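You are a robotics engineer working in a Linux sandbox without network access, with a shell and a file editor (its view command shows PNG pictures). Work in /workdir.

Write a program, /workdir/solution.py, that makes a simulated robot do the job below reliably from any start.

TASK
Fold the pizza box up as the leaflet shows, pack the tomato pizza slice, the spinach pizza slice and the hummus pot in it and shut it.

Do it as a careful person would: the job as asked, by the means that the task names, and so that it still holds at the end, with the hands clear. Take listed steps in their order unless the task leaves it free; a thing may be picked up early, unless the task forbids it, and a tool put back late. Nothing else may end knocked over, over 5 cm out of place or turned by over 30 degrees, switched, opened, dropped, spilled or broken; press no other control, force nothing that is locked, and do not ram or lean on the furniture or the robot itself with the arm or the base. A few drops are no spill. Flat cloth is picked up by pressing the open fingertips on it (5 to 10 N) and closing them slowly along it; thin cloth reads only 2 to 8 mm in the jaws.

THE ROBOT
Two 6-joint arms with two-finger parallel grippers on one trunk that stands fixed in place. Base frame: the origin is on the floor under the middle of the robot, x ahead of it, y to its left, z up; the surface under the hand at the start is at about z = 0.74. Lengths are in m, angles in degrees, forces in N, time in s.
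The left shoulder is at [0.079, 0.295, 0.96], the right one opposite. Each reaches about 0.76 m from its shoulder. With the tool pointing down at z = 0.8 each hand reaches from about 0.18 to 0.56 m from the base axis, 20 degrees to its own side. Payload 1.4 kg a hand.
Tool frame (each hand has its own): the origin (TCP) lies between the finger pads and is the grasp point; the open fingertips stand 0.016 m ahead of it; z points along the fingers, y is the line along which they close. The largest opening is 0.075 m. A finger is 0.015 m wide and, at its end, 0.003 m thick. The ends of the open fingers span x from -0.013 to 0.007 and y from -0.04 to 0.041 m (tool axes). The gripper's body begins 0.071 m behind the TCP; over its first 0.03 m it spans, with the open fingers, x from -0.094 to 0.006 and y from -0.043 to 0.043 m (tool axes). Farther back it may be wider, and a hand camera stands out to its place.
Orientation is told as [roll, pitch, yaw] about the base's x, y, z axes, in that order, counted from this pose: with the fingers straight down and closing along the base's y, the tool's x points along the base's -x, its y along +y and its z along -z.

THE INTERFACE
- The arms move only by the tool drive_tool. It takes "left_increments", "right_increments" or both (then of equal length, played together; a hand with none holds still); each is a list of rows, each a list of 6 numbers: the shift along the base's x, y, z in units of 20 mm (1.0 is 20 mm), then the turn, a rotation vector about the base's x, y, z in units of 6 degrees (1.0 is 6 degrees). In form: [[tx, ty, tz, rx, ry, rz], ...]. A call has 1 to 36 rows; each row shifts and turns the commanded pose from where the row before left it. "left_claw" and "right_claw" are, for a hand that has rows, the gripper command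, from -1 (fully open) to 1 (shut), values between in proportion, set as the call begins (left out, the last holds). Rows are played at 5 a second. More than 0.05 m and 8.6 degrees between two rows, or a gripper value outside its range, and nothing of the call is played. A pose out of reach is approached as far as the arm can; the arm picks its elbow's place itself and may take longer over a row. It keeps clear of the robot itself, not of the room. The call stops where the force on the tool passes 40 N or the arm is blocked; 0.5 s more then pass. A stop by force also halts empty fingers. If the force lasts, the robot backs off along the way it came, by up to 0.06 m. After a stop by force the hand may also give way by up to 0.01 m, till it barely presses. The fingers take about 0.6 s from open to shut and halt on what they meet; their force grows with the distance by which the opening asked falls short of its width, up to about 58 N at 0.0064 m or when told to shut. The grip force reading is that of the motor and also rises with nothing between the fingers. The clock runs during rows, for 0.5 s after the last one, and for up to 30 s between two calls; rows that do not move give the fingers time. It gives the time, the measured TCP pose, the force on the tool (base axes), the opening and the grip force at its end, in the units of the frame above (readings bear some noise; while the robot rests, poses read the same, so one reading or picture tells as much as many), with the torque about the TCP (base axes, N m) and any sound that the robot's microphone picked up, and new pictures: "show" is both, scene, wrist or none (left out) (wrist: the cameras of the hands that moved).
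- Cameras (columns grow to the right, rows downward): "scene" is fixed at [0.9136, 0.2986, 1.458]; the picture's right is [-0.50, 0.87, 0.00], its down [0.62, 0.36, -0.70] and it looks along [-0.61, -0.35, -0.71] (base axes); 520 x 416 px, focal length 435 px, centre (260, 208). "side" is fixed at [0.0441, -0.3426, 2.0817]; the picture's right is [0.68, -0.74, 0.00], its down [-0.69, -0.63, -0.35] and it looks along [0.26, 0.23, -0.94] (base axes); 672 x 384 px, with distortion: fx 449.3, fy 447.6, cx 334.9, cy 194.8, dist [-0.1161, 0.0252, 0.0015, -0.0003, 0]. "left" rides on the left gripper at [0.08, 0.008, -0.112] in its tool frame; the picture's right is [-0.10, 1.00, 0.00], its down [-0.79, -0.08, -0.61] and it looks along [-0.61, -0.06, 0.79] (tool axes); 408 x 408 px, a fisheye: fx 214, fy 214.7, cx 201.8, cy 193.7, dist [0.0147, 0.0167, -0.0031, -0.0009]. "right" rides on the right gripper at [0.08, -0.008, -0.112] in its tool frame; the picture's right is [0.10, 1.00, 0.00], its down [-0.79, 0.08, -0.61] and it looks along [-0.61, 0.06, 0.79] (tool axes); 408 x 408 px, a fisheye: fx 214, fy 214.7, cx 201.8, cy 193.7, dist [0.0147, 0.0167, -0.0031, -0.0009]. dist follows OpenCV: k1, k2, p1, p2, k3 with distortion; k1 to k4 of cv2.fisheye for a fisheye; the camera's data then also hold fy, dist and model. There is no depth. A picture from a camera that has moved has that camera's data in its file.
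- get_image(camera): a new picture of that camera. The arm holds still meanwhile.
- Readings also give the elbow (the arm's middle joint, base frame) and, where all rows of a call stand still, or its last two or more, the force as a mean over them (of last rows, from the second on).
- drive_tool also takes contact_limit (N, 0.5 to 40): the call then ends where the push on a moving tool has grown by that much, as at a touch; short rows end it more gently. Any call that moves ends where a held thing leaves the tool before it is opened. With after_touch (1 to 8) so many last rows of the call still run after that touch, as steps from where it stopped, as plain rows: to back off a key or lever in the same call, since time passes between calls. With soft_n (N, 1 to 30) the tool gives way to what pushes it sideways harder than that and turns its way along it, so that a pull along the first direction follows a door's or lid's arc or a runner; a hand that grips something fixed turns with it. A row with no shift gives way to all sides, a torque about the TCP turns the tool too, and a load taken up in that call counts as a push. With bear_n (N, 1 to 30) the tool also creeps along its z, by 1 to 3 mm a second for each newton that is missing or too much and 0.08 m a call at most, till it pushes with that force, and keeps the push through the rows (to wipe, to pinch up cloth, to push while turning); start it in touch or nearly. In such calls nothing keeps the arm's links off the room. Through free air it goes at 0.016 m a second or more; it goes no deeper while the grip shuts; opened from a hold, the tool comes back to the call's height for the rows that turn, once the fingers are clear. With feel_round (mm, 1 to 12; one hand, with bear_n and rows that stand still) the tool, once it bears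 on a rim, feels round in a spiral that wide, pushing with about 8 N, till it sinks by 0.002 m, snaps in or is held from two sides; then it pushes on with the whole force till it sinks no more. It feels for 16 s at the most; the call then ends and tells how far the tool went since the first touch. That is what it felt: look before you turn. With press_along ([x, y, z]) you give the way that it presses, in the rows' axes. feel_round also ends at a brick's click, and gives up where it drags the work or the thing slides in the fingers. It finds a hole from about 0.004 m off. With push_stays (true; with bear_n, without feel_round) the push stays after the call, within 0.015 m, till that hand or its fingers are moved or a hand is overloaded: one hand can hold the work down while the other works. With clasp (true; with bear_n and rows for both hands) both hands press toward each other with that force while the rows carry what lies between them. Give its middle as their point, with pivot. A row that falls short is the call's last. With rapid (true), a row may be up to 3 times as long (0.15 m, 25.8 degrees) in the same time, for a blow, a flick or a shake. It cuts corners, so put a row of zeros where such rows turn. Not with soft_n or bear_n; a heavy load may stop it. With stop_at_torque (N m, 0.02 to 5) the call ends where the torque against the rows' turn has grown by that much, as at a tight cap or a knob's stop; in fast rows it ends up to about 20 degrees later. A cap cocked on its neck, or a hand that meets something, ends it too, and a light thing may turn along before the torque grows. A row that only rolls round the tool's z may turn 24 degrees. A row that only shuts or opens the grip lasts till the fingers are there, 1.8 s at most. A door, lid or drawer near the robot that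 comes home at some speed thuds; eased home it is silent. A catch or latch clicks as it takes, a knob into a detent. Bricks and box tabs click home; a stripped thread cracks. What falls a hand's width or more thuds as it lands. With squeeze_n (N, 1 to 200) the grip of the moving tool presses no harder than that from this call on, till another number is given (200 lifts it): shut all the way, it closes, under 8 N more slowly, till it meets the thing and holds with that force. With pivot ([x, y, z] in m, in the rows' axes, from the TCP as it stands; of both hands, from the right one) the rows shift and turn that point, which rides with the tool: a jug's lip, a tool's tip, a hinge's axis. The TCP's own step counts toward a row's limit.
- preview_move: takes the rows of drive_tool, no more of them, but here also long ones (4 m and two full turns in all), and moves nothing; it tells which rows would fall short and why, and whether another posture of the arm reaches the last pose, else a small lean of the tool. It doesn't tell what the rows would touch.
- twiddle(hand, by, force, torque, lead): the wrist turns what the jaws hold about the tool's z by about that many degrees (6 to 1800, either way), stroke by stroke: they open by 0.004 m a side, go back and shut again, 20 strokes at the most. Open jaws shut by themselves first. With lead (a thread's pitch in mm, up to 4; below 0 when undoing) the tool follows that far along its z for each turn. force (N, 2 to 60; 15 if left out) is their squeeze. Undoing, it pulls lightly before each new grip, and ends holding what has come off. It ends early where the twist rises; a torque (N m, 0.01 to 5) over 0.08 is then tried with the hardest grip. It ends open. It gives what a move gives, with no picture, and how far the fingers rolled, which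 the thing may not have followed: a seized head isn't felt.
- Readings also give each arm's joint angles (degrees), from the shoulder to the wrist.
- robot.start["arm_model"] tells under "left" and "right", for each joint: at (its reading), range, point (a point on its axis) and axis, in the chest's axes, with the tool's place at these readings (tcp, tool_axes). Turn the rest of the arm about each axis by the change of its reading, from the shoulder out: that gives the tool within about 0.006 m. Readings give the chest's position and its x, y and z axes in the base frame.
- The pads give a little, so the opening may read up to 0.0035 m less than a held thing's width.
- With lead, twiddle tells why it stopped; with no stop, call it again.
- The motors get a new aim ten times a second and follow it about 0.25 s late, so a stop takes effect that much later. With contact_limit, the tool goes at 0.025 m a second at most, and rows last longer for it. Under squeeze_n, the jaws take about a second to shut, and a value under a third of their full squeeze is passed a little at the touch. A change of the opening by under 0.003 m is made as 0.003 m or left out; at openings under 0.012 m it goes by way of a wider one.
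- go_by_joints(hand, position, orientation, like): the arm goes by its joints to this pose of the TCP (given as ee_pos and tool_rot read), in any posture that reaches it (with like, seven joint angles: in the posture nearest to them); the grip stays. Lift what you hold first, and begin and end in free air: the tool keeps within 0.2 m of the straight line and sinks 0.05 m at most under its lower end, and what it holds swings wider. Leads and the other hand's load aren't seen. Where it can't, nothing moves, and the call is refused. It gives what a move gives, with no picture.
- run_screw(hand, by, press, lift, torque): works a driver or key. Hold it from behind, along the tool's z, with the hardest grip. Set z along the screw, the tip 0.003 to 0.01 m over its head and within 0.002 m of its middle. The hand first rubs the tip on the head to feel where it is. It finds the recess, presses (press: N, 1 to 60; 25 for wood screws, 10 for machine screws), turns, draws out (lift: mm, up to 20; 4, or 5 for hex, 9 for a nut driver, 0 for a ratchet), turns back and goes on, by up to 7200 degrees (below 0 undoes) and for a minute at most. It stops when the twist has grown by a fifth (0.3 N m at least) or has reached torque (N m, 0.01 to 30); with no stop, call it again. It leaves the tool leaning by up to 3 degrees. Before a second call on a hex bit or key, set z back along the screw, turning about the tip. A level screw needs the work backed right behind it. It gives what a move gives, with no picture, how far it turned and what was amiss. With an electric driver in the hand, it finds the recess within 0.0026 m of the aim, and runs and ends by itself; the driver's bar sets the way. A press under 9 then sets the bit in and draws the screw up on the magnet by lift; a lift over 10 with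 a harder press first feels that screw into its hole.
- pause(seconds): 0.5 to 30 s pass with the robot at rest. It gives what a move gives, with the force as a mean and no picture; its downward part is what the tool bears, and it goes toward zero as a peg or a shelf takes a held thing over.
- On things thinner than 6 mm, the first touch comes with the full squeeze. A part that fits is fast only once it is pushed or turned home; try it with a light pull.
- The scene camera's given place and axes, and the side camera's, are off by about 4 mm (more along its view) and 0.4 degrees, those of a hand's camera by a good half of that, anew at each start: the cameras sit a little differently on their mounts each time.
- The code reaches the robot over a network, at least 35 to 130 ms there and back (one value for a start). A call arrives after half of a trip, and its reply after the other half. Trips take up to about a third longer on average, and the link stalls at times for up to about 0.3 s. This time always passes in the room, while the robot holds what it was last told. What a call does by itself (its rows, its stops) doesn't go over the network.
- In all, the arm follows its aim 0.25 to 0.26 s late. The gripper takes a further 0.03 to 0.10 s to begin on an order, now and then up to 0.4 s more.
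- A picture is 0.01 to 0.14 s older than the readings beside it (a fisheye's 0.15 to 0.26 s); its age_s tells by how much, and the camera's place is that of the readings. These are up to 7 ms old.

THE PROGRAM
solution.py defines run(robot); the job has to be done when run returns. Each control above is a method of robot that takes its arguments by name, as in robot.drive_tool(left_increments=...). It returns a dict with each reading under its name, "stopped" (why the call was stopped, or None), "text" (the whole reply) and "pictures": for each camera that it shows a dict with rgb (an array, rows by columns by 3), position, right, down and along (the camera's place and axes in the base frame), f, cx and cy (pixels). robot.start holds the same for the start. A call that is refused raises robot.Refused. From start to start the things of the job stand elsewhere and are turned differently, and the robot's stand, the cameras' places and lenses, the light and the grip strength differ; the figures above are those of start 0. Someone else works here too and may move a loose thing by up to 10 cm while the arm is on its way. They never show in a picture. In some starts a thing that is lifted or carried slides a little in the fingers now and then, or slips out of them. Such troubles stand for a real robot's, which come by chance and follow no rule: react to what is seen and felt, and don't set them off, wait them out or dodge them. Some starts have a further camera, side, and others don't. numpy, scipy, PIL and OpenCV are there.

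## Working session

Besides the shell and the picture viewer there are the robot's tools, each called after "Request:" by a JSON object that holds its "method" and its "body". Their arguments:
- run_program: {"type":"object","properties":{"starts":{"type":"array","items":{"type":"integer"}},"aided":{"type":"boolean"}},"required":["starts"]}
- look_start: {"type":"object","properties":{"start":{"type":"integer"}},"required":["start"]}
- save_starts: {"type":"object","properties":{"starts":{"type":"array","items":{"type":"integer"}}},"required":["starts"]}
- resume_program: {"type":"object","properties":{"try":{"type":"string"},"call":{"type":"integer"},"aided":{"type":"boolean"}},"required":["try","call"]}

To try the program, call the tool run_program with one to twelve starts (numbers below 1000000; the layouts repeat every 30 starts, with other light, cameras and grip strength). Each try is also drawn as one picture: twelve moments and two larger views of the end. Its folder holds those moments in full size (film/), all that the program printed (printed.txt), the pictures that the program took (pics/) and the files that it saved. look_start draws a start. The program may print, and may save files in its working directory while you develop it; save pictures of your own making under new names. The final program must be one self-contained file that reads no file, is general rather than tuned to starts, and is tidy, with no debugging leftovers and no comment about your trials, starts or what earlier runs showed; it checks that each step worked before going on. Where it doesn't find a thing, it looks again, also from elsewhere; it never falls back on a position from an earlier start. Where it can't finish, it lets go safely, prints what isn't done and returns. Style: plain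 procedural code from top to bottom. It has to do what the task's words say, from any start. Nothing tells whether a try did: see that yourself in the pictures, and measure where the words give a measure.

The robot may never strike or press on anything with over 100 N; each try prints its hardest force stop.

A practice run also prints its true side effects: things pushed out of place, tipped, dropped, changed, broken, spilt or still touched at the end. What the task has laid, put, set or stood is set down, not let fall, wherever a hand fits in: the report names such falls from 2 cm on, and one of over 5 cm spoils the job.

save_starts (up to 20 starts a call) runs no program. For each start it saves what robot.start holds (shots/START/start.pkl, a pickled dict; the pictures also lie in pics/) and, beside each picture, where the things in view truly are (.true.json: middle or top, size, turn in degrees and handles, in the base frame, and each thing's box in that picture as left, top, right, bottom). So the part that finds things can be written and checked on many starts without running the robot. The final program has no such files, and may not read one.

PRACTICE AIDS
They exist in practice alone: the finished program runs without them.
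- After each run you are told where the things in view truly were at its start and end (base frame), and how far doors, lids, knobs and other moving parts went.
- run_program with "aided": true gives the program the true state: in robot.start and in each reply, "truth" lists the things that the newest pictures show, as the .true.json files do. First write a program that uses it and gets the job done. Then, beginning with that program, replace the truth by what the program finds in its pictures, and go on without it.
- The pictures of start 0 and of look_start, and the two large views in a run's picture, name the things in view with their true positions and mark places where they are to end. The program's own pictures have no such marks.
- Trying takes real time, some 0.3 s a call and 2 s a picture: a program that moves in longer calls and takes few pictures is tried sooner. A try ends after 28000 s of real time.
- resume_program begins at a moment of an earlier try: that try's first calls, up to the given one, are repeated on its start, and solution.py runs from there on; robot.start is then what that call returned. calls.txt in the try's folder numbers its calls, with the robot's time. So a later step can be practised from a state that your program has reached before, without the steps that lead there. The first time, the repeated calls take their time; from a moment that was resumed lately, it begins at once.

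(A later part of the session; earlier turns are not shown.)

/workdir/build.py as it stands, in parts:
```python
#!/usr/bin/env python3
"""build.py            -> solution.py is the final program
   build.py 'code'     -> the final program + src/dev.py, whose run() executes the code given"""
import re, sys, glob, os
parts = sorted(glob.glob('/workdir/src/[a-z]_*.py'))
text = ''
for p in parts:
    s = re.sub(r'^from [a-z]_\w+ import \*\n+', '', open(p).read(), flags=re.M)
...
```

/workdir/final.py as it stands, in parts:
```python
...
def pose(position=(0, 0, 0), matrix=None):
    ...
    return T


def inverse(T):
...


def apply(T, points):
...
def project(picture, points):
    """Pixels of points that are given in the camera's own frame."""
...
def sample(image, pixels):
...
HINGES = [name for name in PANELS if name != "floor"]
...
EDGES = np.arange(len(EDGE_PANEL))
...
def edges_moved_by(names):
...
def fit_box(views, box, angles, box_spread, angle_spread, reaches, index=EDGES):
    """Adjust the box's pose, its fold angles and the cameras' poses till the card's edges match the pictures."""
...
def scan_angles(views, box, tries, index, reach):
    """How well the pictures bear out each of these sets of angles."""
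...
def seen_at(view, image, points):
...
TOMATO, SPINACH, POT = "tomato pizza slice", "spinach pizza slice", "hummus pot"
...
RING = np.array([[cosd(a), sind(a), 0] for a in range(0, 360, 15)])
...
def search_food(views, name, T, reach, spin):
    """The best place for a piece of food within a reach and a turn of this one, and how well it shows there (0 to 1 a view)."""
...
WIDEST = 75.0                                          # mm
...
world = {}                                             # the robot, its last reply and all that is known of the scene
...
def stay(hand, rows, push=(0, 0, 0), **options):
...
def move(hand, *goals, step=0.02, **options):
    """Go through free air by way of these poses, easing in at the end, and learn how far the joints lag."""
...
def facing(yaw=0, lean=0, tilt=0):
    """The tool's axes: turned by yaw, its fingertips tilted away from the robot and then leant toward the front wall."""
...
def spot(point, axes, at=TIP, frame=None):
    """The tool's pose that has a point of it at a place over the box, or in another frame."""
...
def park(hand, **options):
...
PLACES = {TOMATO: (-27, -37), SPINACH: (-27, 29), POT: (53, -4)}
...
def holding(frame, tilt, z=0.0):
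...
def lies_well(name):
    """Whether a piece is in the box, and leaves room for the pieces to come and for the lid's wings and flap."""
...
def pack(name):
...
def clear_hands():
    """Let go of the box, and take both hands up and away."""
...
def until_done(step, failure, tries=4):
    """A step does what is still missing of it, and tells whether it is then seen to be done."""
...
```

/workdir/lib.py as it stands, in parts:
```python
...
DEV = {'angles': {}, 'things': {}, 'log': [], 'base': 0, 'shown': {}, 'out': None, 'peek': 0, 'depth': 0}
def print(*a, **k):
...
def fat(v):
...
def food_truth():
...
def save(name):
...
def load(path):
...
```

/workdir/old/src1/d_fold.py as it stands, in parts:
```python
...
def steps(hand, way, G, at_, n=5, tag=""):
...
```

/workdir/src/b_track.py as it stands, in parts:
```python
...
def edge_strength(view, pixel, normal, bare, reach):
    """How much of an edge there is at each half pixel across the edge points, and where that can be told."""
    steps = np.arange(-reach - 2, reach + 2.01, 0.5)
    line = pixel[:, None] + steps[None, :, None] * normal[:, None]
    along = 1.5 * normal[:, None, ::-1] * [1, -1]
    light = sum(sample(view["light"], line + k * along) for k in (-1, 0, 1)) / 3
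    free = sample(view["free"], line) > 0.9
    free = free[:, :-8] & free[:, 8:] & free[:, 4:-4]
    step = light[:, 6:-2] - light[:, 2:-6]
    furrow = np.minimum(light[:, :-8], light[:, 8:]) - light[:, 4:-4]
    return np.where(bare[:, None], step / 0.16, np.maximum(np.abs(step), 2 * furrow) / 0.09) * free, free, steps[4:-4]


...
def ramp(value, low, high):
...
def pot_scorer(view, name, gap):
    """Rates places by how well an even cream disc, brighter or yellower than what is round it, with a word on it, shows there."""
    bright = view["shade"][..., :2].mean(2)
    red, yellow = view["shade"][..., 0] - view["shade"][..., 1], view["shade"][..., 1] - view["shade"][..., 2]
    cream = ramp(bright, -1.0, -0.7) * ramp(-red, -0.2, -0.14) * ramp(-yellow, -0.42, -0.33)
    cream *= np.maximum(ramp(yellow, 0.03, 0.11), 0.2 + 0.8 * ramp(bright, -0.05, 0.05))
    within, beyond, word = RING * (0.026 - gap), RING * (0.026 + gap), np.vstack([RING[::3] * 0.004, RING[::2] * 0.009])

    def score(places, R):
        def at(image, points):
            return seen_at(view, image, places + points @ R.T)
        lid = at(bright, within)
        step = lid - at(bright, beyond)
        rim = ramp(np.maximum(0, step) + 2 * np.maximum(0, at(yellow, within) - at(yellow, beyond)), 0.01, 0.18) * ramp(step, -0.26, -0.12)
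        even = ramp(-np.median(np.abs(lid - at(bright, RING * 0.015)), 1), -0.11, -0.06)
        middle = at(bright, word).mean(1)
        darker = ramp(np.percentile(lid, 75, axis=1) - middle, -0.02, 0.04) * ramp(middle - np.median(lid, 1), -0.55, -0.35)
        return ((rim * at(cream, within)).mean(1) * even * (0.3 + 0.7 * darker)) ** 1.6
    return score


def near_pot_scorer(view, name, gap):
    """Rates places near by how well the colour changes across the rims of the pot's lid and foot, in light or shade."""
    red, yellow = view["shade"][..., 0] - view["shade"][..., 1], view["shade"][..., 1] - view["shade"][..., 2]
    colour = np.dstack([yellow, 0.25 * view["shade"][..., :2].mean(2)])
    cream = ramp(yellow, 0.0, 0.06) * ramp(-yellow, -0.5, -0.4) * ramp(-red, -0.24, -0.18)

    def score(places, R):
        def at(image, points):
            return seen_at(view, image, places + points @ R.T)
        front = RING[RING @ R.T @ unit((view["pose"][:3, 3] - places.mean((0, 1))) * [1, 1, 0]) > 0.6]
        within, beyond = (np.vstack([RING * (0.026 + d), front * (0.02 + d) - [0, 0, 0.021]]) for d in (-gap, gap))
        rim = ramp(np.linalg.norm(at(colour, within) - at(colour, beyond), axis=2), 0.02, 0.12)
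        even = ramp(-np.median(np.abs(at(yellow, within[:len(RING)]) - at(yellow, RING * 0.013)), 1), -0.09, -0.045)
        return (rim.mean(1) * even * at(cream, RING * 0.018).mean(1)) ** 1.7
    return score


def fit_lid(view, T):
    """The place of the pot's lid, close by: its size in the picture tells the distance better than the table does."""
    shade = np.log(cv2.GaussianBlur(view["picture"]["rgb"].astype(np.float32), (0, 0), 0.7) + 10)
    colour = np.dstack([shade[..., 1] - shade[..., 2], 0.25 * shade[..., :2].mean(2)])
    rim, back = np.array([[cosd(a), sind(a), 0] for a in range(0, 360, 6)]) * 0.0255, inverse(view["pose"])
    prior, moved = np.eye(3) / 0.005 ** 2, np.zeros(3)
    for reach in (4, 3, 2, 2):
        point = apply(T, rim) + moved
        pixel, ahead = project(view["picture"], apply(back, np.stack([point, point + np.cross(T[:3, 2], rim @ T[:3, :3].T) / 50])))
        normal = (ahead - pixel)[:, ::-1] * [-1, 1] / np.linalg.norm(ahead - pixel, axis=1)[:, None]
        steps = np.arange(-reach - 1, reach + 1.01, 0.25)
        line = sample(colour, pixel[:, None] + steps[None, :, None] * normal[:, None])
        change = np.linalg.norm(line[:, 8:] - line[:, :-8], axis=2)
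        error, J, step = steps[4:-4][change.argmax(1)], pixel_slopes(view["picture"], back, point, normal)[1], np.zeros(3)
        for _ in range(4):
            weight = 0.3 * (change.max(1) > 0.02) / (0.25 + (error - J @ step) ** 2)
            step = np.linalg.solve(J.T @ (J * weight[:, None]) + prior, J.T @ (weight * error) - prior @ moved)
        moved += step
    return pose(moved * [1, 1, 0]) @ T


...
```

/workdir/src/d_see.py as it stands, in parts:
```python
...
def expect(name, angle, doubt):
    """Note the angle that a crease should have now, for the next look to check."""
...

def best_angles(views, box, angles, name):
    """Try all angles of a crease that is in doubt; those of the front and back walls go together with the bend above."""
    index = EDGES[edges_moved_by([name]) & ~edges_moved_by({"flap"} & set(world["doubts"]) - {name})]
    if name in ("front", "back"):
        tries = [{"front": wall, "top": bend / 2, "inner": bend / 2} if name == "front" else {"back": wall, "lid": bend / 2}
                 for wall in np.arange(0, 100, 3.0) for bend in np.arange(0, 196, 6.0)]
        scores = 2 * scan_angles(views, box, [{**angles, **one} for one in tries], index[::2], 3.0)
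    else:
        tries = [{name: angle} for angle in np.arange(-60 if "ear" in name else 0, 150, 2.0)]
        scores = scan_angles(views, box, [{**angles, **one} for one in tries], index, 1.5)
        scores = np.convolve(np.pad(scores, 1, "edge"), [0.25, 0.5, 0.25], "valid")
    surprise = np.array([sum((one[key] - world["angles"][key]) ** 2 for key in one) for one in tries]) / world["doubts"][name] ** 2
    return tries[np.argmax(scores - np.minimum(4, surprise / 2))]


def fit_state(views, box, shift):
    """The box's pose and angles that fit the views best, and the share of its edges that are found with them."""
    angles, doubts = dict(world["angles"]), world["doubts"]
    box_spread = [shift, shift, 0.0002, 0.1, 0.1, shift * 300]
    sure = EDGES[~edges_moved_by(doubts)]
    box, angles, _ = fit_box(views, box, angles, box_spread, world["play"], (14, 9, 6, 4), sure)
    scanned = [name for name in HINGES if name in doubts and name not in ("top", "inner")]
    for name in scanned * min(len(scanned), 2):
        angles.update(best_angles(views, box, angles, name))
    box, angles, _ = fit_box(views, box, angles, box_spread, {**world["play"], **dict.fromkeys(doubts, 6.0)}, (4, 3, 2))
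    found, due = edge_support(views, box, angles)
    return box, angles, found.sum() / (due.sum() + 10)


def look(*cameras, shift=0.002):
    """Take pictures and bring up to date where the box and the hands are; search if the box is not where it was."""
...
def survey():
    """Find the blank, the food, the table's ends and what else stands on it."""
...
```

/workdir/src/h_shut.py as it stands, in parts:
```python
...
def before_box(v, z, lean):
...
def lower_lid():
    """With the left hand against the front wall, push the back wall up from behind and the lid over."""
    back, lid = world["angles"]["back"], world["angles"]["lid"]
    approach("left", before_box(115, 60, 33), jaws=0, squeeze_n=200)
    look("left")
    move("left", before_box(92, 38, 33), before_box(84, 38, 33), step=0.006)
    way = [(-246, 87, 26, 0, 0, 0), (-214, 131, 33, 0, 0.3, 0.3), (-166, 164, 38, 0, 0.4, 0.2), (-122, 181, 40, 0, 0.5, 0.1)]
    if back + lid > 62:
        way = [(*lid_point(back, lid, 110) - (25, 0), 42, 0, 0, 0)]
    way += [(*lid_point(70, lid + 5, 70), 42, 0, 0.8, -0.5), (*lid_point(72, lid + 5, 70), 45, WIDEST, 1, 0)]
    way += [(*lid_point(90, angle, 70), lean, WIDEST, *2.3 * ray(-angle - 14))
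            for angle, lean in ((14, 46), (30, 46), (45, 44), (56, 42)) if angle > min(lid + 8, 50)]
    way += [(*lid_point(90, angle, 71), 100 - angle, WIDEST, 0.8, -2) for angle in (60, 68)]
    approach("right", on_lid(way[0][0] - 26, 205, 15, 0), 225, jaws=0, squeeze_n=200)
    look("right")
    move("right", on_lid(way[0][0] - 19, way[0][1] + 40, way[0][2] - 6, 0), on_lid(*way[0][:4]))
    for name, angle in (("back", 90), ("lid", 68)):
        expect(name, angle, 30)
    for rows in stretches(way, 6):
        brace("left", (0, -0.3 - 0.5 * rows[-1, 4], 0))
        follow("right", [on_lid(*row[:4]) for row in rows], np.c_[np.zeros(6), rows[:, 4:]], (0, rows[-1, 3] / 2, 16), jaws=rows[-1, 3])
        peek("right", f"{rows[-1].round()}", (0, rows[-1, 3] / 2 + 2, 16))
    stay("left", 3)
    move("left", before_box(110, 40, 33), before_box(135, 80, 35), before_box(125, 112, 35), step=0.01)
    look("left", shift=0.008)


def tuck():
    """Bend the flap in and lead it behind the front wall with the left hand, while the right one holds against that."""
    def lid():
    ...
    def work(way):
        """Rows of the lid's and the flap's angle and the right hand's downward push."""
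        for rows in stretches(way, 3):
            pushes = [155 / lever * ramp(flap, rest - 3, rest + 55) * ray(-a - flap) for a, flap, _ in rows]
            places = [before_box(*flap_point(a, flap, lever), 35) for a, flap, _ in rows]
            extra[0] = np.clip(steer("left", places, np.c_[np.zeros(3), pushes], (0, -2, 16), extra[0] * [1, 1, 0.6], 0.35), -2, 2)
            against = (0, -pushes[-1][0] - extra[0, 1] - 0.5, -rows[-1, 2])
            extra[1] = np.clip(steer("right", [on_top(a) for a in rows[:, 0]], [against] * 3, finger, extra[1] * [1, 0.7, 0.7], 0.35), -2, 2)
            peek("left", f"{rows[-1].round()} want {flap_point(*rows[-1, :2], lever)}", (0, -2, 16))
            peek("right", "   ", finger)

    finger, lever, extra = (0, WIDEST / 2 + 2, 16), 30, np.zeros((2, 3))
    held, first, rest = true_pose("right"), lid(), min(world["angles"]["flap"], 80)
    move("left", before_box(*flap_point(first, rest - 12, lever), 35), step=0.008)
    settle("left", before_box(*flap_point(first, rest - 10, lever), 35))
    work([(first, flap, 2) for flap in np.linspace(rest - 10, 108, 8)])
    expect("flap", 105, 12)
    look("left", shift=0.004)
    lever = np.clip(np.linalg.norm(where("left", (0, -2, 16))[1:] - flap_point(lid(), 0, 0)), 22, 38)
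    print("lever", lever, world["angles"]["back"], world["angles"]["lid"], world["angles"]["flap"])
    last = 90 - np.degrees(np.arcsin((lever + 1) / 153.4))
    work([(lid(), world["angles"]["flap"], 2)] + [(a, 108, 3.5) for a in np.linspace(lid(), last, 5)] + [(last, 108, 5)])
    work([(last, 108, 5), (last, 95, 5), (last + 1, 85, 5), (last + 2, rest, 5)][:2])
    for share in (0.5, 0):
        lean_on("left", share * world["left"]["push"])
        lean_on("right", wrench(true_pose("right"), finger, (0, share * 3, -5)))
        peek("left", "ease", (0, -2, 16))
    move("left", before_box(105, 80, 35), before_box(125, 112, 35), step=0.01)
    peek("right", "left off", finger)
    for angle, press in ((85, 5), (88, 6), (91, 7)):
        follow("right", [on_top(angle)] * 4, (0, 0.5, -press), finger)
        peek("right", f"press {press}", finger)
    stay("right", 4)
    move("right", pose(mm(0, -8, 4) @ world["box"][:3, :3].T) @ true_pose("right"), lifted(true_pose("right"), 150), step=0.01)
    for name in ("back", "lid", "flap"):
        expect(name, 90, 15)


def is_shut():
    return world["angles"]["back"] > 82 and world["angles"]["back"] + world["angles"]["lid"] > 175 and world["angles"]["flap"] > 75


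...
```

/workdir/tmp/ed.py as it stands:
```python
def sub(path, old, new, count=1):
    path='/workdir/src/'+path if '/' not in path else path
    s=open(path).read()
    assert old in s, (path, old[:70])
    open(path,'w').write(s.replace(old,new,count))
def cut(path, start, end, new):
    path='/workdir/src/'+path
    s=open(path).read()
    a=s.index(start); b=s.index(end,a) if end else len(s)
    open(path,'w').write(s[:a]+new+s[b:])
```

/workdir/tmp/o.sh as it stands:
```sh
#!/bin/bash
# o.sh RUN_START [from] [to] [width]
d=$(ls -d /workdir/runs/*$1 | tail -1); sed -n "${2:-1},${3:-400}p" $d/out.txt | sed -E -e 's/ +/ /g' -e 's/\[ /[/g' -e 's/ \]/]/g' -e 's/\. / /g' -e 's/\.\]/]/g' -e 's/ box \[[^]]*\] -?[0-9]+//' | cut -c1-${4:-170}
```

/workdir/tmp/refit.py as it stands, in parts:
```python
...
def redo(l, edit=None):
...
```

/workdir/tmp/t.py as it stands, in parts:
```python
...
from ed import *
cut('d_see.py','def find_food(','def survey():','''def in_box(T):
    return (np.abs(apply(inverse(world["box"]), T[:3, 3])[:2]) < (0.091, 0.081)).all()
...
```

View /workdir/tmp/m.png

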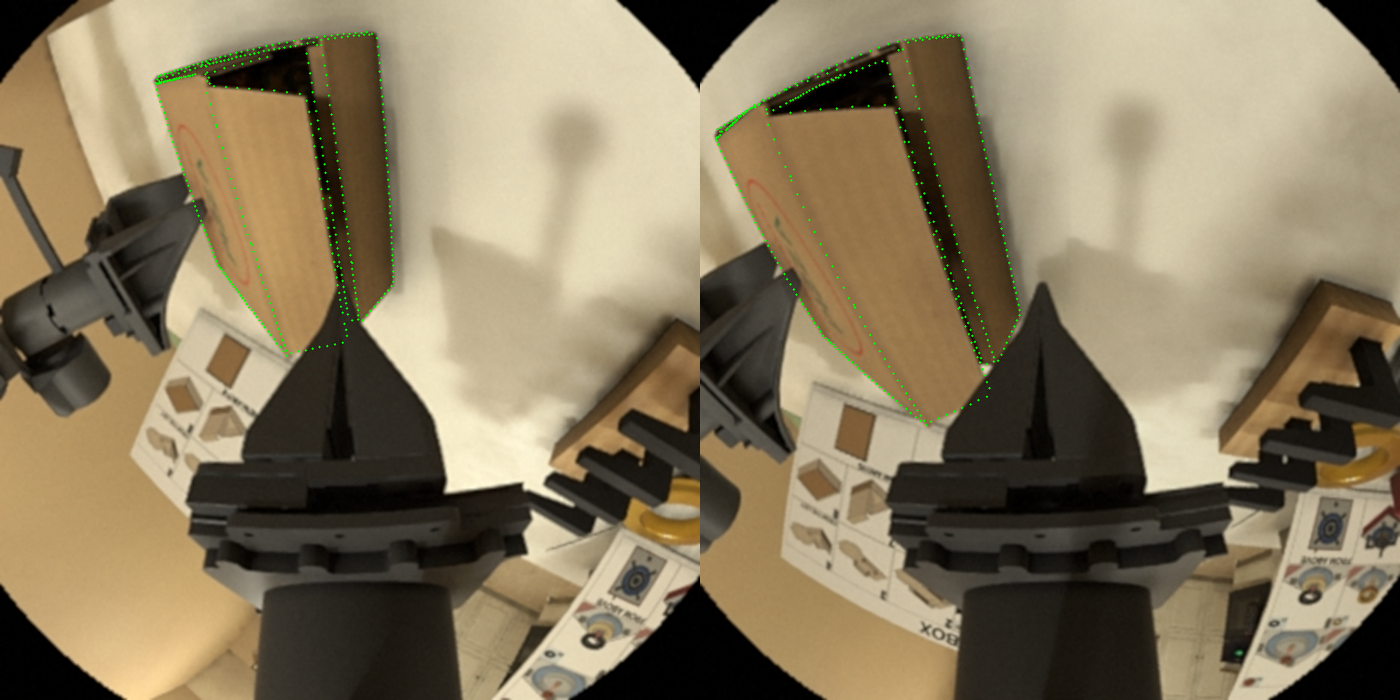

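```bash
cd /workdir && python3 - <<'EOF'
import sys; sys.path.insert(0,'tmp')
from ed import *
cut('d_see.py','def best_angles(','def fit_state(','''def best_angles(views, box, angles, name):
    """Try all angles of a crease that is in doubt; those of the front and back walls go together with the bend above."""
    def rated(tries, index, reach):
        surprise = np.array([sum((one[key] - world["angles"][key]) ** 2 for key in one) for one in tries]) / world["doubts"][name] ** 2
        return scan_angles(views, box, [{**angles, **one} for one in tries], index, reach) - np.minimum(4, surprise / 2)

    def refined(one):
        spread = {**dict.fromkeys(HINGES, 0.1), **dict.fromkeys(one, 6.0)}
        found = fit_box([dict(view) for view in views], box, {**angles, **one}, [1e-4] * 3 + [0.01] * 3, spread, (8, 6, 4, 2))[1]
        return {key: found[key] for key in one}

    index = EDGES[edges_moved_by([name]) & ~edges_moved_by({"flap"} & set(world["doubts"]) - {name})]
    if name not in ("front", "back"):
        tries = [{name: angle} for angle in np.arange(-60 if "ear" in name else 0, 150, 2.0)]
        return tries[np.argmax(np.convolve(np.pad(rated(tries, index, 1.5), 1, "edge"), [1, 2, 1], "valid"))]
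    best = []
    for walls in np.arange(0, 108, 3.0).reshape(-1, 4):
        tries = [{"front": wall, "top": bend / 2, "inner": bend / 2} if name == "front" else {"back": wall, "lid": bend / 2}
                 for wall in walls[walls < 97] for bend in np.arange(0, 196, 6.0)]
        best.append(refined(tries[np.argmax(rated(tries, index[::2], 3.0))]))
    return best[np.argmax(rated(best, index, 1.5))]


''')
EOF
./build.py; python3 - <<'EOF'
import sys; sys.path.insert(0,'/workdir/tmp')
from refit import *
ims=[]
for run,k in (('085_start14',6),('083_start14',4),('085_start14',4),('083_start14',3)):
    L=pickle.load(open(f'/workdir/runs/{run}/log.pkl','rb')); redo(L[k])
import glob
for f in sorted(glob.glob('/workdir/runs/07[2-9]*/log.pkl')):
    for k,l in enumerate(pickle.load(open(f,'rb'))):
        if {'front','back'}&set(l['prior']['doubts']):
            print(f[14:26],k,f"was {l['angles']['front']:.0f}/{l['true_angles'].get('front',0):.0f} {l['angles']['top']+l['angles']['inner']:.0f}/{l['true_angles'].get('top',0)+l['true_angles'].get('inner',0):.0f} b {l['angles']['back']:.0f}/{l['true_angles'].get('back',0):.0f}",end=' -> ')
            v,b,a=redo(l); print('      bend',round(a['top']+a['inner']))
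EOF
```

```text
2087 lines
0.96 err [-1.  9.] 0.3 {'back': '55/52', 'lid': '50/53'} 7.7s
0.80 err [ -5. -10.] -0.3 {'back': '64/51', 'lid': '41/51', 'flap': '59/49'} 7.6s
0.87 err [-8.  5.] 1.1 {'nbe': '87/90', 'fbe': '85/90'} 4.5s
0.86 err [-11.   6.] 0.3 {'nbe': '87/90', 'fbe': '86/90'} 3.8s
072_start10/ 28 was 57/39 -3/21 b -0/0
0.74 err [ 5. -8.] -1.6 {'ns': '91/86', 'front': '34/39', 'fs': '89/85'} 1.6s
      bend 29
072_start10/ 30 was 21/40 75/17 b -0/0
0.82 err [ 3. -6.] 0.1 {'front': '36/40', 'fs': '89/83'} 1.4s
      bend 21
072_start10/ 32 was 48/60 162/18 b -0/0
0.67 err [ 3. 11.] -0.3 {'front': '38/60', 'fs': '88/82'} 1.7s
      bend 166
072_start14/ 28 was 33/36 32/25 b -0/0
0.88 err [-9.  8.] -1.1 {'fs': '89/85'} 1.6s
      bend 29
072_start14/ 30 was 27/43 185/21 b -0/0
0.88 err [-6.  7.] -1.6 {'nbe': '87/84', 'fs': '89/83'} 1.6s
      bend 22
072_start14/ 32 was 37/60 159/20 b -0/1
0.60 err [-6. 29.] 0.2 {'nbe': '87/83', 'front': '89/60', 'ffe': '78/84'} 4.3s
      bend -5
074_start14/ 2 was 35/36 25/23 b -0/0
0.88 err [-7.  7.] -1.6 {'fs': '89/85'} 3.0s
      bend 24
074_start14/ 4 was 32/32 56/54 b -0/0
0.92 err [-6.  6.] -1.6 {} 3.1s
      bend 56
074_start14/ 6 was 77/68 78/110 b 0/11
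0.67 err [-5. 10.] -1.6 {'back': '0/11', 'front': '76/68', 'fs': '87/84', 'ffe': '80/86'} 3.0s
      bend 79
075_start14/ 2 was 35/37 26/24 b -0/0
0.88 err [-7.  7.] -1.5 {'fs': '89/85'} 3.0s
      bend 26
075_start14/ 4 was 23/22 63/64 b -0/0
0.90 err [-6.  6.] -1.6 {} 3.0s
      bend 63
076_start14/ 2 was 34/36 26/25 b -0/0
0.88 err [-7.  7.] -1.5 {'fs': '89/85'} 2.9s
      bend 26
076_start14/ 4 was 21/19 71/71 b -0/0
0.90 err [-6.  6.] -1.6 {} 2.8s
      bend 69
076_start14/ 6 was 55/52 99/101 b -0/0
0.89 err [-5.  7.] -1.3 {'nfe': '82/88', 'ffe': '80/88'} 2.9s
      bend 99
076_start14/ 21 was 49/50 102/100 b 38/39
0.89 err [-5.  5.] -1.0 {'fs': '90/86'} 3.9s
      bend 102
077_start14/ 2 was 35/36 25/24 b -0/0
0.88 err [-7.  7.] -1.5 {'fs': '89/85'} 2.8s
      bend 25
077_start14/ 4 was 18/16 69/70 b -0/0
0.90 err [-6.  6.] -1.6 {} 2.8s
      bend 68
079_start14/ 14 was 96/90 181/179 b 39/39
0.92 err [-5.  6.] -0.6 {'nw': '92/89', 'front': '96/90'} 3.8s
      bend 181
```

```bash
cd /workdir && python3 - <<'EOF'
import sys; sys.path.insert(0,'tmp')
from ed import *
sub('h_shut.py','''    stay("left", 3)
    move("left", before_box(110, 40, 33), before_box(135, 80, 35), before_box(125, 112, 35), step=0.01)
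''','''    stay("left", 3)
    move("left", before_box(110, 40, 33), before_box(135, 80, 35), before_box(125, 112, 35), step=0.01)
    track(back=90, lid=68)
''')
sub('h_shut.py','''    expect("flap", 105, 12)
''','''    track(flap=104)
''')
sub('d_see.py','''def best_angles(''','''def track(**angles):
    """Note the angles that the hands hold these creases at, so nearly that the next look only has to adjust them."""
    for name, angle in angles.items():
        world["angles"][name], world["play"][name] = float(angle), 1.5 if name == "back" else 4.0
        world["doubts"].pop(name, None)


def best_angles(''')
EOF
./build.py - <<'EOF'
load('085_start14/01_pack_hummus_pot')
lower_lid()
save('lowered')
DEV['peek']=2
tuck()
park("right")
move("left", spot((-40, 110, 150), facing(0, -15, 10)), jaws=WIDEST)
look("left", "right", shift=0.01)
print(food_truth())
EOF
```

```text
2095 lines
```

Request:
{"method": "resume_program", "body": {"try": "085_start14", "call": 579, "aided": true}}

```text
start 14: the program ran to its end; ended at 1220 s after 109 calls; force stops 0; side effects: none; picture: runs/086_start14/film.png
truly, at the start (base frame, m): pizza box middle [0.429, -0.143, 0.741], turned 141.0 degrees; tomato pizza slice middle [0.331, 0.203, 0.748], turned 167.0 degrees; pizza box inside top [0.428, -0.145, 0.743], turned 141.0 degrees; spinach pizza slice middle [0.458, 0.129, 0.748], turned -101.0 degrees; hummus pot middle [0.589, 0.051, 0.75], turned 6.0 degrees; pizza box right back ear middle [0.272, -0.153, 0.741], turned to 0.0 degrees (shut 90.0, open 0.0); pan support middle [0.409, 0.244, 0.781], turned 90.0 degrees; pizza box back wall middle [0.363, -0.226, 0.741], turned to -0.0 degrees (shut 90.0, open 0.0); pizza box right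 front ear middle [0.406, 0.013, 0.741], turned to -0.0 degrees (shut 90.0, open 0.0); pizza box right lid wing middle [0.215, -0.241, 0.741], turned to 0.0 degrees (shut 90.0, open 0.0); pizza box right side middle [0.338, -0.071, 0.741], turned to 0.0 degrees (shut 90.0, open 0.0); pan support middle [0.453, 0.244, 0.781], turned 90.0 degrees; pizza box lid middle [0.299, -0.305, 0.741], turned to 0.0 degrees (shut 90.0, open 0.0); pan support middle [0.497, 0.244, 0.781], turned 90.0 degrees; drying block middle [0.475, 0.258, 0.752], turned -90.0 degrees; pizza box left back ear middle [0.453, -0.298, 0.741], turned to 0.0 degrees (shut 90.0, open 0.0)
truly, at the end (base frame, m): pizza box middle [0.391, -0.06, 0.741], turned -171.0 degrees; tomato pizza slice middle [0.37, -0.103, 0.751], turned -81.0 degrees; pizza box inside top [0.391, -0.062, 0.743], turned -171.0 degrees; spinach pizza slice middle [0.361, -0.039, 0.751], turned -81.0 degrees; hummus pot middle [0.442, -0.058, 0.753], turned 44.0 degrees; pizza box wall top middle [0.379, 0.017, 0.791], turned to 82.2 degrees (shut 90.0, open 0.0); pizza box front wall middle [0.379, 0.021, 0.766], turned to 89.5 degrees (shut 90.0, open 0.0); pizza box inner wall middle [0.38, 0.014, 0.767], turned to 96.9 degrees (shut 90.0, open 0.0); pizza box lid flap middle [0.381, 0.009, 0.767], turned to 85.8 degrees (shut 90.0, open 0.0); pizza box lid middle [0.392, -0.067, 0.789], turned to 93.9 degrees (shut 90.0, open 0.0); pizza box right lid wing middle [0.305, -0.078, 0.77], turned to 88.3 degrees (shut 90.0, open 0.0); pizza box right side middle [0.3, -0.074, 0.766], turned to 89.6 degrees (shut 90.0, open 0.0); pizza box left lid wing middle [0.478, -0.051, 0.77], turned to 87.9 degrees (shut 90.0, open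 0.0); pizza box left side middle [0.482, -0.046, 0.766], turned to 89.6 degrees (shut 90.0, open 0.0); pizza box right back ear middle [0.339, -0.147, 0.766], turned to 89.4 degrees (shut 90.0, open 0.0); pizza box back wall middle [0.404, -0.142, 0.766], turned to 87.5 degrees (shut 90.0, open 0.0)
truly, parts that move: pizza box right back ear turns from 90 (shut) to 0 (open) degrees: 0 at the start, 0 to 90.8 on the way, 89.4 at the end; pizza box back wall turns from 90 (shut) to 0 (open) degrees: -0 at the start, -0 to 90.5 on the way, 87.5 at the end; pizza box right front ear turns from 90 (shut) to 0 (open) degrees: -0 at the start, -0 to 89.6 on the way, 89.6 at the end; pizza box right lid wing turns from 90 (shut) to 0 (open) degrees: 0 at the start, 0 to 88.5 on the way, 88.3 at the end; pizza box right side turns from 90 (shut) to 0 (open) degrees: 0 at the start, 0 to 89.6 on the way, 89.6 at the end; pizza box lid turns from 90 (shut) to 0 (open) degrees: 0 at the start, -0.3 to 93.9 on the way, 93.9 at the end; pizza box left back ear turns from 90 (shut) to 0 (open) degrees: 0 at the start, 0 to 91.3 on the way, 89.4 at the end; pizza box wall top turns from 90 (shut) to 0 (open) degrees: 82.1 at the start, 82.1 to 82.2 on the way, 82.2 at the end
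```

```bash
cd /workdir && tmp/o.sh _start14 14
```

```text
 [-16 78 32 75 1 -2] r at [-1.6 -21.7 75.9] F [-0 0.8 -2] w 74.5/0 {lid: 68}
 look#2 left 0.86 corr [-1 -1 1] err [-7 4] 1.3 OFF {fbe: 85/90}
saved lowered at call 610 t 1148.9
> tuck 
 [69 48 2] want [89.4 91.9] l at [-0.4 89.7 92.3] F [0.1 -0.3 -0.5] w 0.0/39 {flap: 53}
 r at [-2 -18.7 75.4] F [-0 -0 -2] w 74.5/0 
 [69 58 2] want [86.7 87.4] l at [-1.2 86.1 86.8] F [0.1 -0.8 -0.9] w 0.0/39 {back: 86, lid: 75}
 r at [-2.4 -18.6 74.4] F [-0.1 0.4 -1.9] w 74.5/0 
 (box [391 -59] 9) [69 68 2] want [83.4 83.4] l at [-0.9 81.6 82.3] F [0.1 -1.2 -1] w 0.0/39 {flap: 58}
 r at [-2.4 -19.3 73.8] F [-0.1 0.9 -1.8] w 74.5/0 
 [69 78 2] want [79.4 80] l at [-1 78.6 77.7] F [0.1 -1.7 -0.8] w 0.0/38 {lid: 77, flap: 66}
 r at [-2.8 -18.5 73.5] F [-0.1 1.4 -1.6] w 74.5/0 
 [69 88 2] want [74.8 77.4] l at [-0.9 74.1 75.8] F [0.1 -2.5 -0.7] w 0.0/38 {flap: 77}
 r at [-2.1 -18.9 74.2] F [-0.1 2.2 -1.6] w 74.8/0 
 [69 98 2] want [69.9 75.6] l at [1.2 67.9 76.4] F [-0 -3.3 -0.4] w 0.0/39 {flap: 84}
 r at [-2 -19.2 73.5] F [-0.2 3 -1.5] w 74.8/1 
 [69 108 2] want [64.8 74.6] l at [0.8 63.7 76.5] F [-0 -4 -0] w 0.0/38 {flap: 96}
 r at [-2.2 -19.6 73.4] F [-0.2 3.7 -1.5] w 74.8/1 
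 look#3 left 0.90 corr [1 2 -2] err [-6 9] 1.1 OFF {back: 90/86, lid: 73/78, fbe: 85/89}
 lever 22.341987075277213 90.01231782168138 72.9482285383575 97.6871964071945
 [73 108 4] want [66.1 73.2] l at [0.4 64.2 73.4] F [0.1 -5.9 -0.2] w 0.0/39 {flap: 110}
 r at [-3.5 -14.9 71.9] F [-0.2 5.8 -3.2] w 74.5/0 
 [75 108 4] want [66.8 67.8] l at [0.7 63.9 69.4] F [0.1 -5.8 0] w 0.0/38 {flap: 114}
 r at [-3.9 -13.1 69] F [-0.2 5.7 -3.4] w 74.5/0 
 [77 108 4] want [67.3 62.5] l at [0.9 63.3 65.3] F [0.1 -5.7 0.1] w 0.0/39 {back: 88, lid: 79, flap: 118}
 r at [-3.1 -12 67.9] F [-0.2 5.7 -3.6] w 74.8/1 
 [79 108 4] want [67.7 57.1] l at [1.7 62.7 59.8] F [0.2 -5.4 0.3] w 0.0/38 {flap: 123}
 r at [-3.5 -10.3 64.5] F [-0.2 5.3 -3.6] w 74.8/1 
 [81 108 4] want [67.8 51.7] l at [1.8 62.4 54.6] F [0.2 -5 0.7] w 0.0/38 {lid: 82}
 r at [-3.5 -8.8 61.7] F [-0.2 4.8 -3.6] w 74.5/0 
 [81 108 5] want [67.8 51.7] l at [1.9 62.8 54.7] F [0.1 -4.5 1] w 0.0/38 
 r at [-3.1 -8.8 62.4] F [-0.2 4.6 -5.2] w 74.8/1 
 [81 95 5] want [72.9 51.7] l at [2 66.6 53.6] F [-0.1 -3 0.2] w 0.0/39 {flap: 114}
 r at [-3.8 -8.7 61.1] F [-0.2 3.6 -5] w 74.8/1 
 ease l at [1.7 66.7 52.9] F [-0 -1.5 0.1] w 0.0/39 
 ease l at [1.9 67.6 52] F [0 0 0] w 0.0/39 {lid: 86, flap: 104}
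 left off r at [-3 -11.8 59.8] F [0 0 -5] w 74.5/1 {flap: 91}
 press 5 r at [-3.9 -10.8 50.4] F [0 0.5 -5] w 74.5/0 {lid: 93}
 press 6 r at [-4.3 -10.3 48.2] F [0 0.5 -6] w 74.5/0 
 press 7 r at [-4 -9.7 47.5] F [0 0.5 -7] w 74.5/0 
look#4 left,right 0.97 corr [-2 -2 4] [2 1 -1] err [-4 9] -0.1 {flap: 86} OFF {fbe: 84/89, flap: 70/86}
t [-27 -39 11] 90 | s [-26 25 11] 90 | h [51 -6 13] 35
end: call 688 t 1220.2 real 110 s cpu 9 s
```

```bash
cd /workdir && python3 - <<'EOF'
import sys; sys.path.insert(0,'/workdir/tmp')
from refit import *
from PIL import Image
L=pickle.load(open('/workdir/runs/085_start14/log.pkl','rb'))
v=fat(L[0]['views'][0])
S=pickle.load(open('/workdir/runs/085_start14/01_pack_hummus_pot.pkl','rb'))['world']
tool=v['pose']@inverse(S['left']['mount'])
frame=tool@inverse(holding(pose(),27))
seat=pose([-.003,0,.021])
T,s=search_food([v],POT,frame@seat,.024,0); print(s,(inverse(frame)@T)[:3,3]*1000)
im=cv2.resize(v['picture']['rgb'],None,fx=3,fy=3,interpolation=cv2.INTER_CUBIC).copy()
px=project(v['picture'],apply(inverse(v['pose']),apply(T,np.vstack([RING*.026]))))
for p in px: cv2.circle(im,tuple(((p+.5)*3-.5).round().astype(int).tolist()),1,(0,255,0),-1)
c=((px.mean(0)+.5)*3).astype(int); r=220
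y=v['shade'][...,1]-v['shade'][...,2]; red=v['shade'][...,0]-v['shade'][...,1]
g=lambda y: cv2.cvtColor(cv2.resize(np.clip(y*500,0,255).astype(np.uint8),None,fx=3,fy=3),cv2.COLOR_GRAY2RGB)
pad=lambda i: np.pad(i,((r,r),(r,r),(0,0)))[c[1]:c[1]+2*r,c[0]:c[0]+2*r]
Image.fromarray(np.hstack([pad(im),pad(g(y)),pad(g(red))])).save('/workdir/tmp/m.png')
np.set_printoptions(precision=2)
for n,i in (('y',y),('r',red),('b',v['shade'][...,1])):
    for rad in (.018,.024,.029): print(n,rad,seen_at(v,i,apply(T,RING[::2]*rad)[None])[0])
EOF
```

```text
0.3735933 [-7.4 -0.9 21. ]
y 0.018 [ 0.12 -0.01 -0.1  -0.18 -0.19 -0.03  0.14  0.21  0.22  0.2   0.19  0.17]
y 0.024 [ 0.06 -0.02 -0.05 -0.06 -0.15 -0.07  0.17  0.28  0.34  0.24  0.03  0.07]
y 0.029 [ 0.01 -0.02 -0.02  0.27  0.31  0.31  0.38  0.55  0.01  0.3   0.08  0.01]
r 0.018 [ 0.03 -0.01 -0.07 -0.1  -0.1  -0.02  0.04  0.08  0.07  0.07  0.06  0.05]
r 0.024 [ 0.02 -0.02 -0.04 -0.04 -0.08 -0.04  0.05  0.11  0.13  0.07  0.    0.02]
r 0.029 [-0.   -0.02 -0.02  0.13  0.13  0.13  0.16  0.25 -0.    0.15  0.03 -0.  ]
b 0.018 [-0.24 -0.02  0.28  0.35  0.36  0.03 -0.27 -0.46 -0.4  -0.46 -0.38 -0.33]
b 0.024 [-0.32 -0.06  0.1  -0.15  0.27  0.17 -0.26 -0.44 -0.79 -1.19 -0.12 -0.34]
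b 0.029 [-0.24 -0.18 -0.08 -1.74 -1.56 -0.63 -0.56 -0.9  -0.58 -1.84 -1.16 -0.35]
```

View /workdir/tmp/m.png

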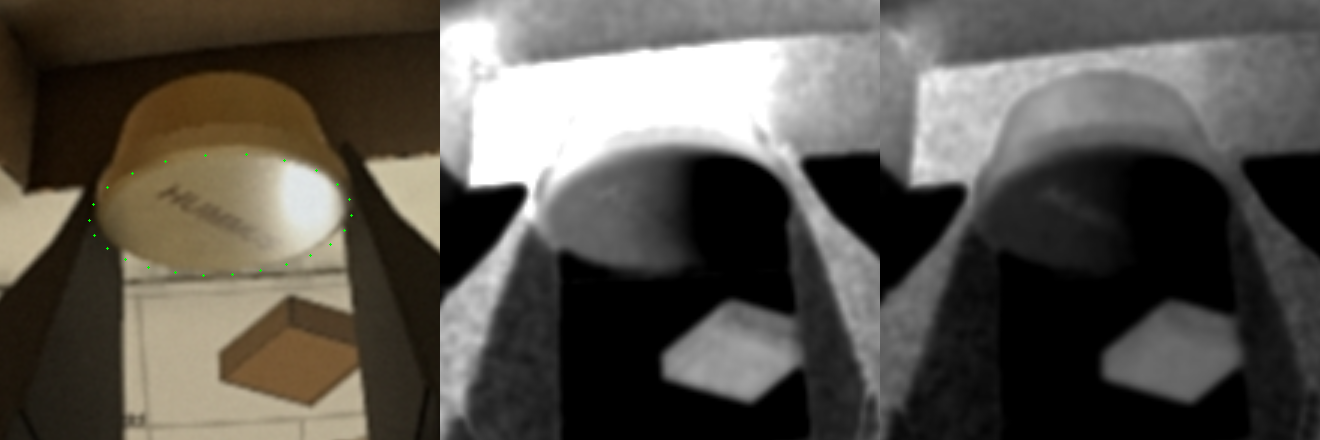

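```bash
cd /workdir && python3 - <<'EOF'
import sys; sys.path.insert(0,'tmp')
from ed import *
sub('b_track.py','''    colour = np.dstack([yellow, 0.25 * view["shade"][..., :2].mean(2)])
    cream = ramp(yellow, 0.0, 0.06) * ramp(-yellow, -0.5, -0.4) * ramp(-red, -0.24, -0.18)
''','''    bright = view["shade"][..., :2].mean(2)
    colour, glare = np.dstack([yellow, 0.25 * bright]), ramp(bright, -0.1, 0.1)
    cream = np.maximum(glare, ramp(yellow, 0.0, 0.06)) * ramp(-yellow, -0.5, -0.4) * ramp(-red, -0.24, -0.18)
''')
sub('b_track.py','''            weight = 0.3 * (change.max(1) > 0.02) / (0.25 + (error - J @ step) ** 2)''','''            weight = 0.3 * (change.max(1) > 0.02) * sample(view["free"], line).min(1) / (0.25 + (error - J @ step) ** 2)''')
sub('b_track.py','''        line = sample(colour, pixel[:, None] + steps[None, :, None] * normal[:, None])
        change = np.linalg.norm(line[:, 8:] - line[:, :-8], axis=2)''','''        line = pixel[:, None] + steps[None, :, None] * normal[:, None]
        change = np.linalg.norm(sample(colour, line[:, 8:]) - sample(colour, line[:, :-8]), axis=2)''')
sub('h_shut.py','''    return world["angles"]["back"] > 82 and world["angles"]["back"] + world["angles"]["lid"] > 175 and world["angles"]["flap"] > 75''','''    return world["angles"]["back"] > 80 and world["angles"]["back"] + world["angles"]["lid"] > 176''')
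sub('h_shut.py','''for angle in (60, 68)]''','''for angle in (59, 64)]''')
sub('h_shut.py','''(("back", 90), ("lid", 68))''','''(("back", 60), ("lid", 40))''')
sub('h_shut.py','''track(back=90, lid=68)''','''track(back=90, lid=65)''')
sub('h_shut.py','''155 / lever''','''135 / lever''')
sub('h_shut.py','''    finger, lever, extra = (0, WIDEST / 2 + 2, 16), 30, np.zeros((2, 3))''','''    finger, lever, extra = (0, WIDEST / 2 + 2, 16), 32, np.zeros((2, 3))''')
sub('h_shut.py','''    work([(first, flap, 2) for flap in np.linspace(rest - 10, 108, 8)])
    track(flap=104)''','''    work([(first, flap, 1.2) for flap in np.linspace(rest - 10, 108, 8)])
    track(back=88, lid=first + 4, flap=101)''')
sub('h_shut.py','''[(a, 108, 3.5) for a in np.linspace(lid(), last, 5)] + [(last, 108, 5)])
    work([(last, 108, 5), (last, 95, 5), (last + 1, 85, 5), (last + 2, rest, 5)][:2])''','''[(a, 107, 3.5) for a in np.linspace(lid(), last, 5)] + [(last, 105, 5), (last, 95, 5)])''')
sub('h_shut.py','''((85, 5), (88, 6), (91, 7))''','''((85, 5), (90, 6))''')
EOF
./build.py; python3 - <<'EOF'
import sys; sys.path.insert(0,'/workdir/tmp')
from refit import *
L=pickle.load(open('/workdir/runs/085_start14/log.pkl','rb'))
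v=fat(L[0]['views'][0])
S=pickle.load(open('/workdir/runs/085_start14/01_pack_hummus_pot.pkl','rb'))['world']
tool=v['pose']@inverse(S['left']['mount'])
frame=tool@inverse(holding(pose(),27))
for x in (-.003,.004,-.008):
    T,s=search_food([v],POT,frame@pose([x,0,.021]),.024,0); print(s,(inverse(frame)@T)[:3,3]*1000)
import glob
for f in sorted(glob.glob('/workdir/runs/*/food.pkl')):
    for k,l in enumerate(pickle.load(open(f,'rb'))):
        if l['name']==POT and l['true'] and l['views'][0]['pose'][2,3]<0.84 and k<45:
            xy=np.array(l['true']['centre'][:2]); T,s=search_food([fat(l['views'][0])],POT,pose([*xy,.761]),.024,15); print(f[14:17],k,round(s,2),(T[:2,3]-xy)*1000)
EOF
```

```text
2095 lines
0.8037491 [-8.1 -0.5 21. ]
0.8037615 [-8.2 -0.6 21. ]
0.8037615 [-8.2 -0.6 21. ]
082 11 0.89 [2.8 1.7]
082 12 0.89 [2.8 1.7]
082 16 0.81 [-0.   4.6]
082 17 0.81 [-0.   4.6]
082 21 0.8 [-0.   4.7]
082 22 0.8 [-0.   4.7]
082 26 0.82 [0.8 3.7]
082 27 0.82 [0.8 3.7]
082 31 0.8 [-0.6  3.3]
082 32 0.8 [-0.6  3.3]
082 36 0.8 [0.4 4.4]
082 37 0.8 [0.4 4.4]
082 41 0.81 [-0.2  3.6]
082 42 0.81 [-0.2  3.6]
083 2 0.89 [1.9 2.8]
083 3 0.79 [1.1 2.5]
084 4 0.34 [17.6 41. ]
084 5 0.34 [17.6 41. ]
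085 2 0.85 [1.6 1.8]
```

```bash
cd /workdir && cat > tmp/all.txt <<'EOF'
try:
    survey()
    for step in (raise_near_side, raise_far_side, fold_ears, fold_front, raise_lid_parts, stand_back):
        until_done(step, step.__name__, 3)
    for name in 2 * list(PLACES):
        if not lies_well(name):
            until_done(lambda: pack(name), name, 4)
    print(food_truth())
    until_done(shut_lid, "lid", 3)
    print("ALL DONE", food_truth())
except NotDone as e:
    print("NOT DONE", e)
clear_hands()
EOF
./build.py - < tmp/all.txt
```

```text
2095 lines
```

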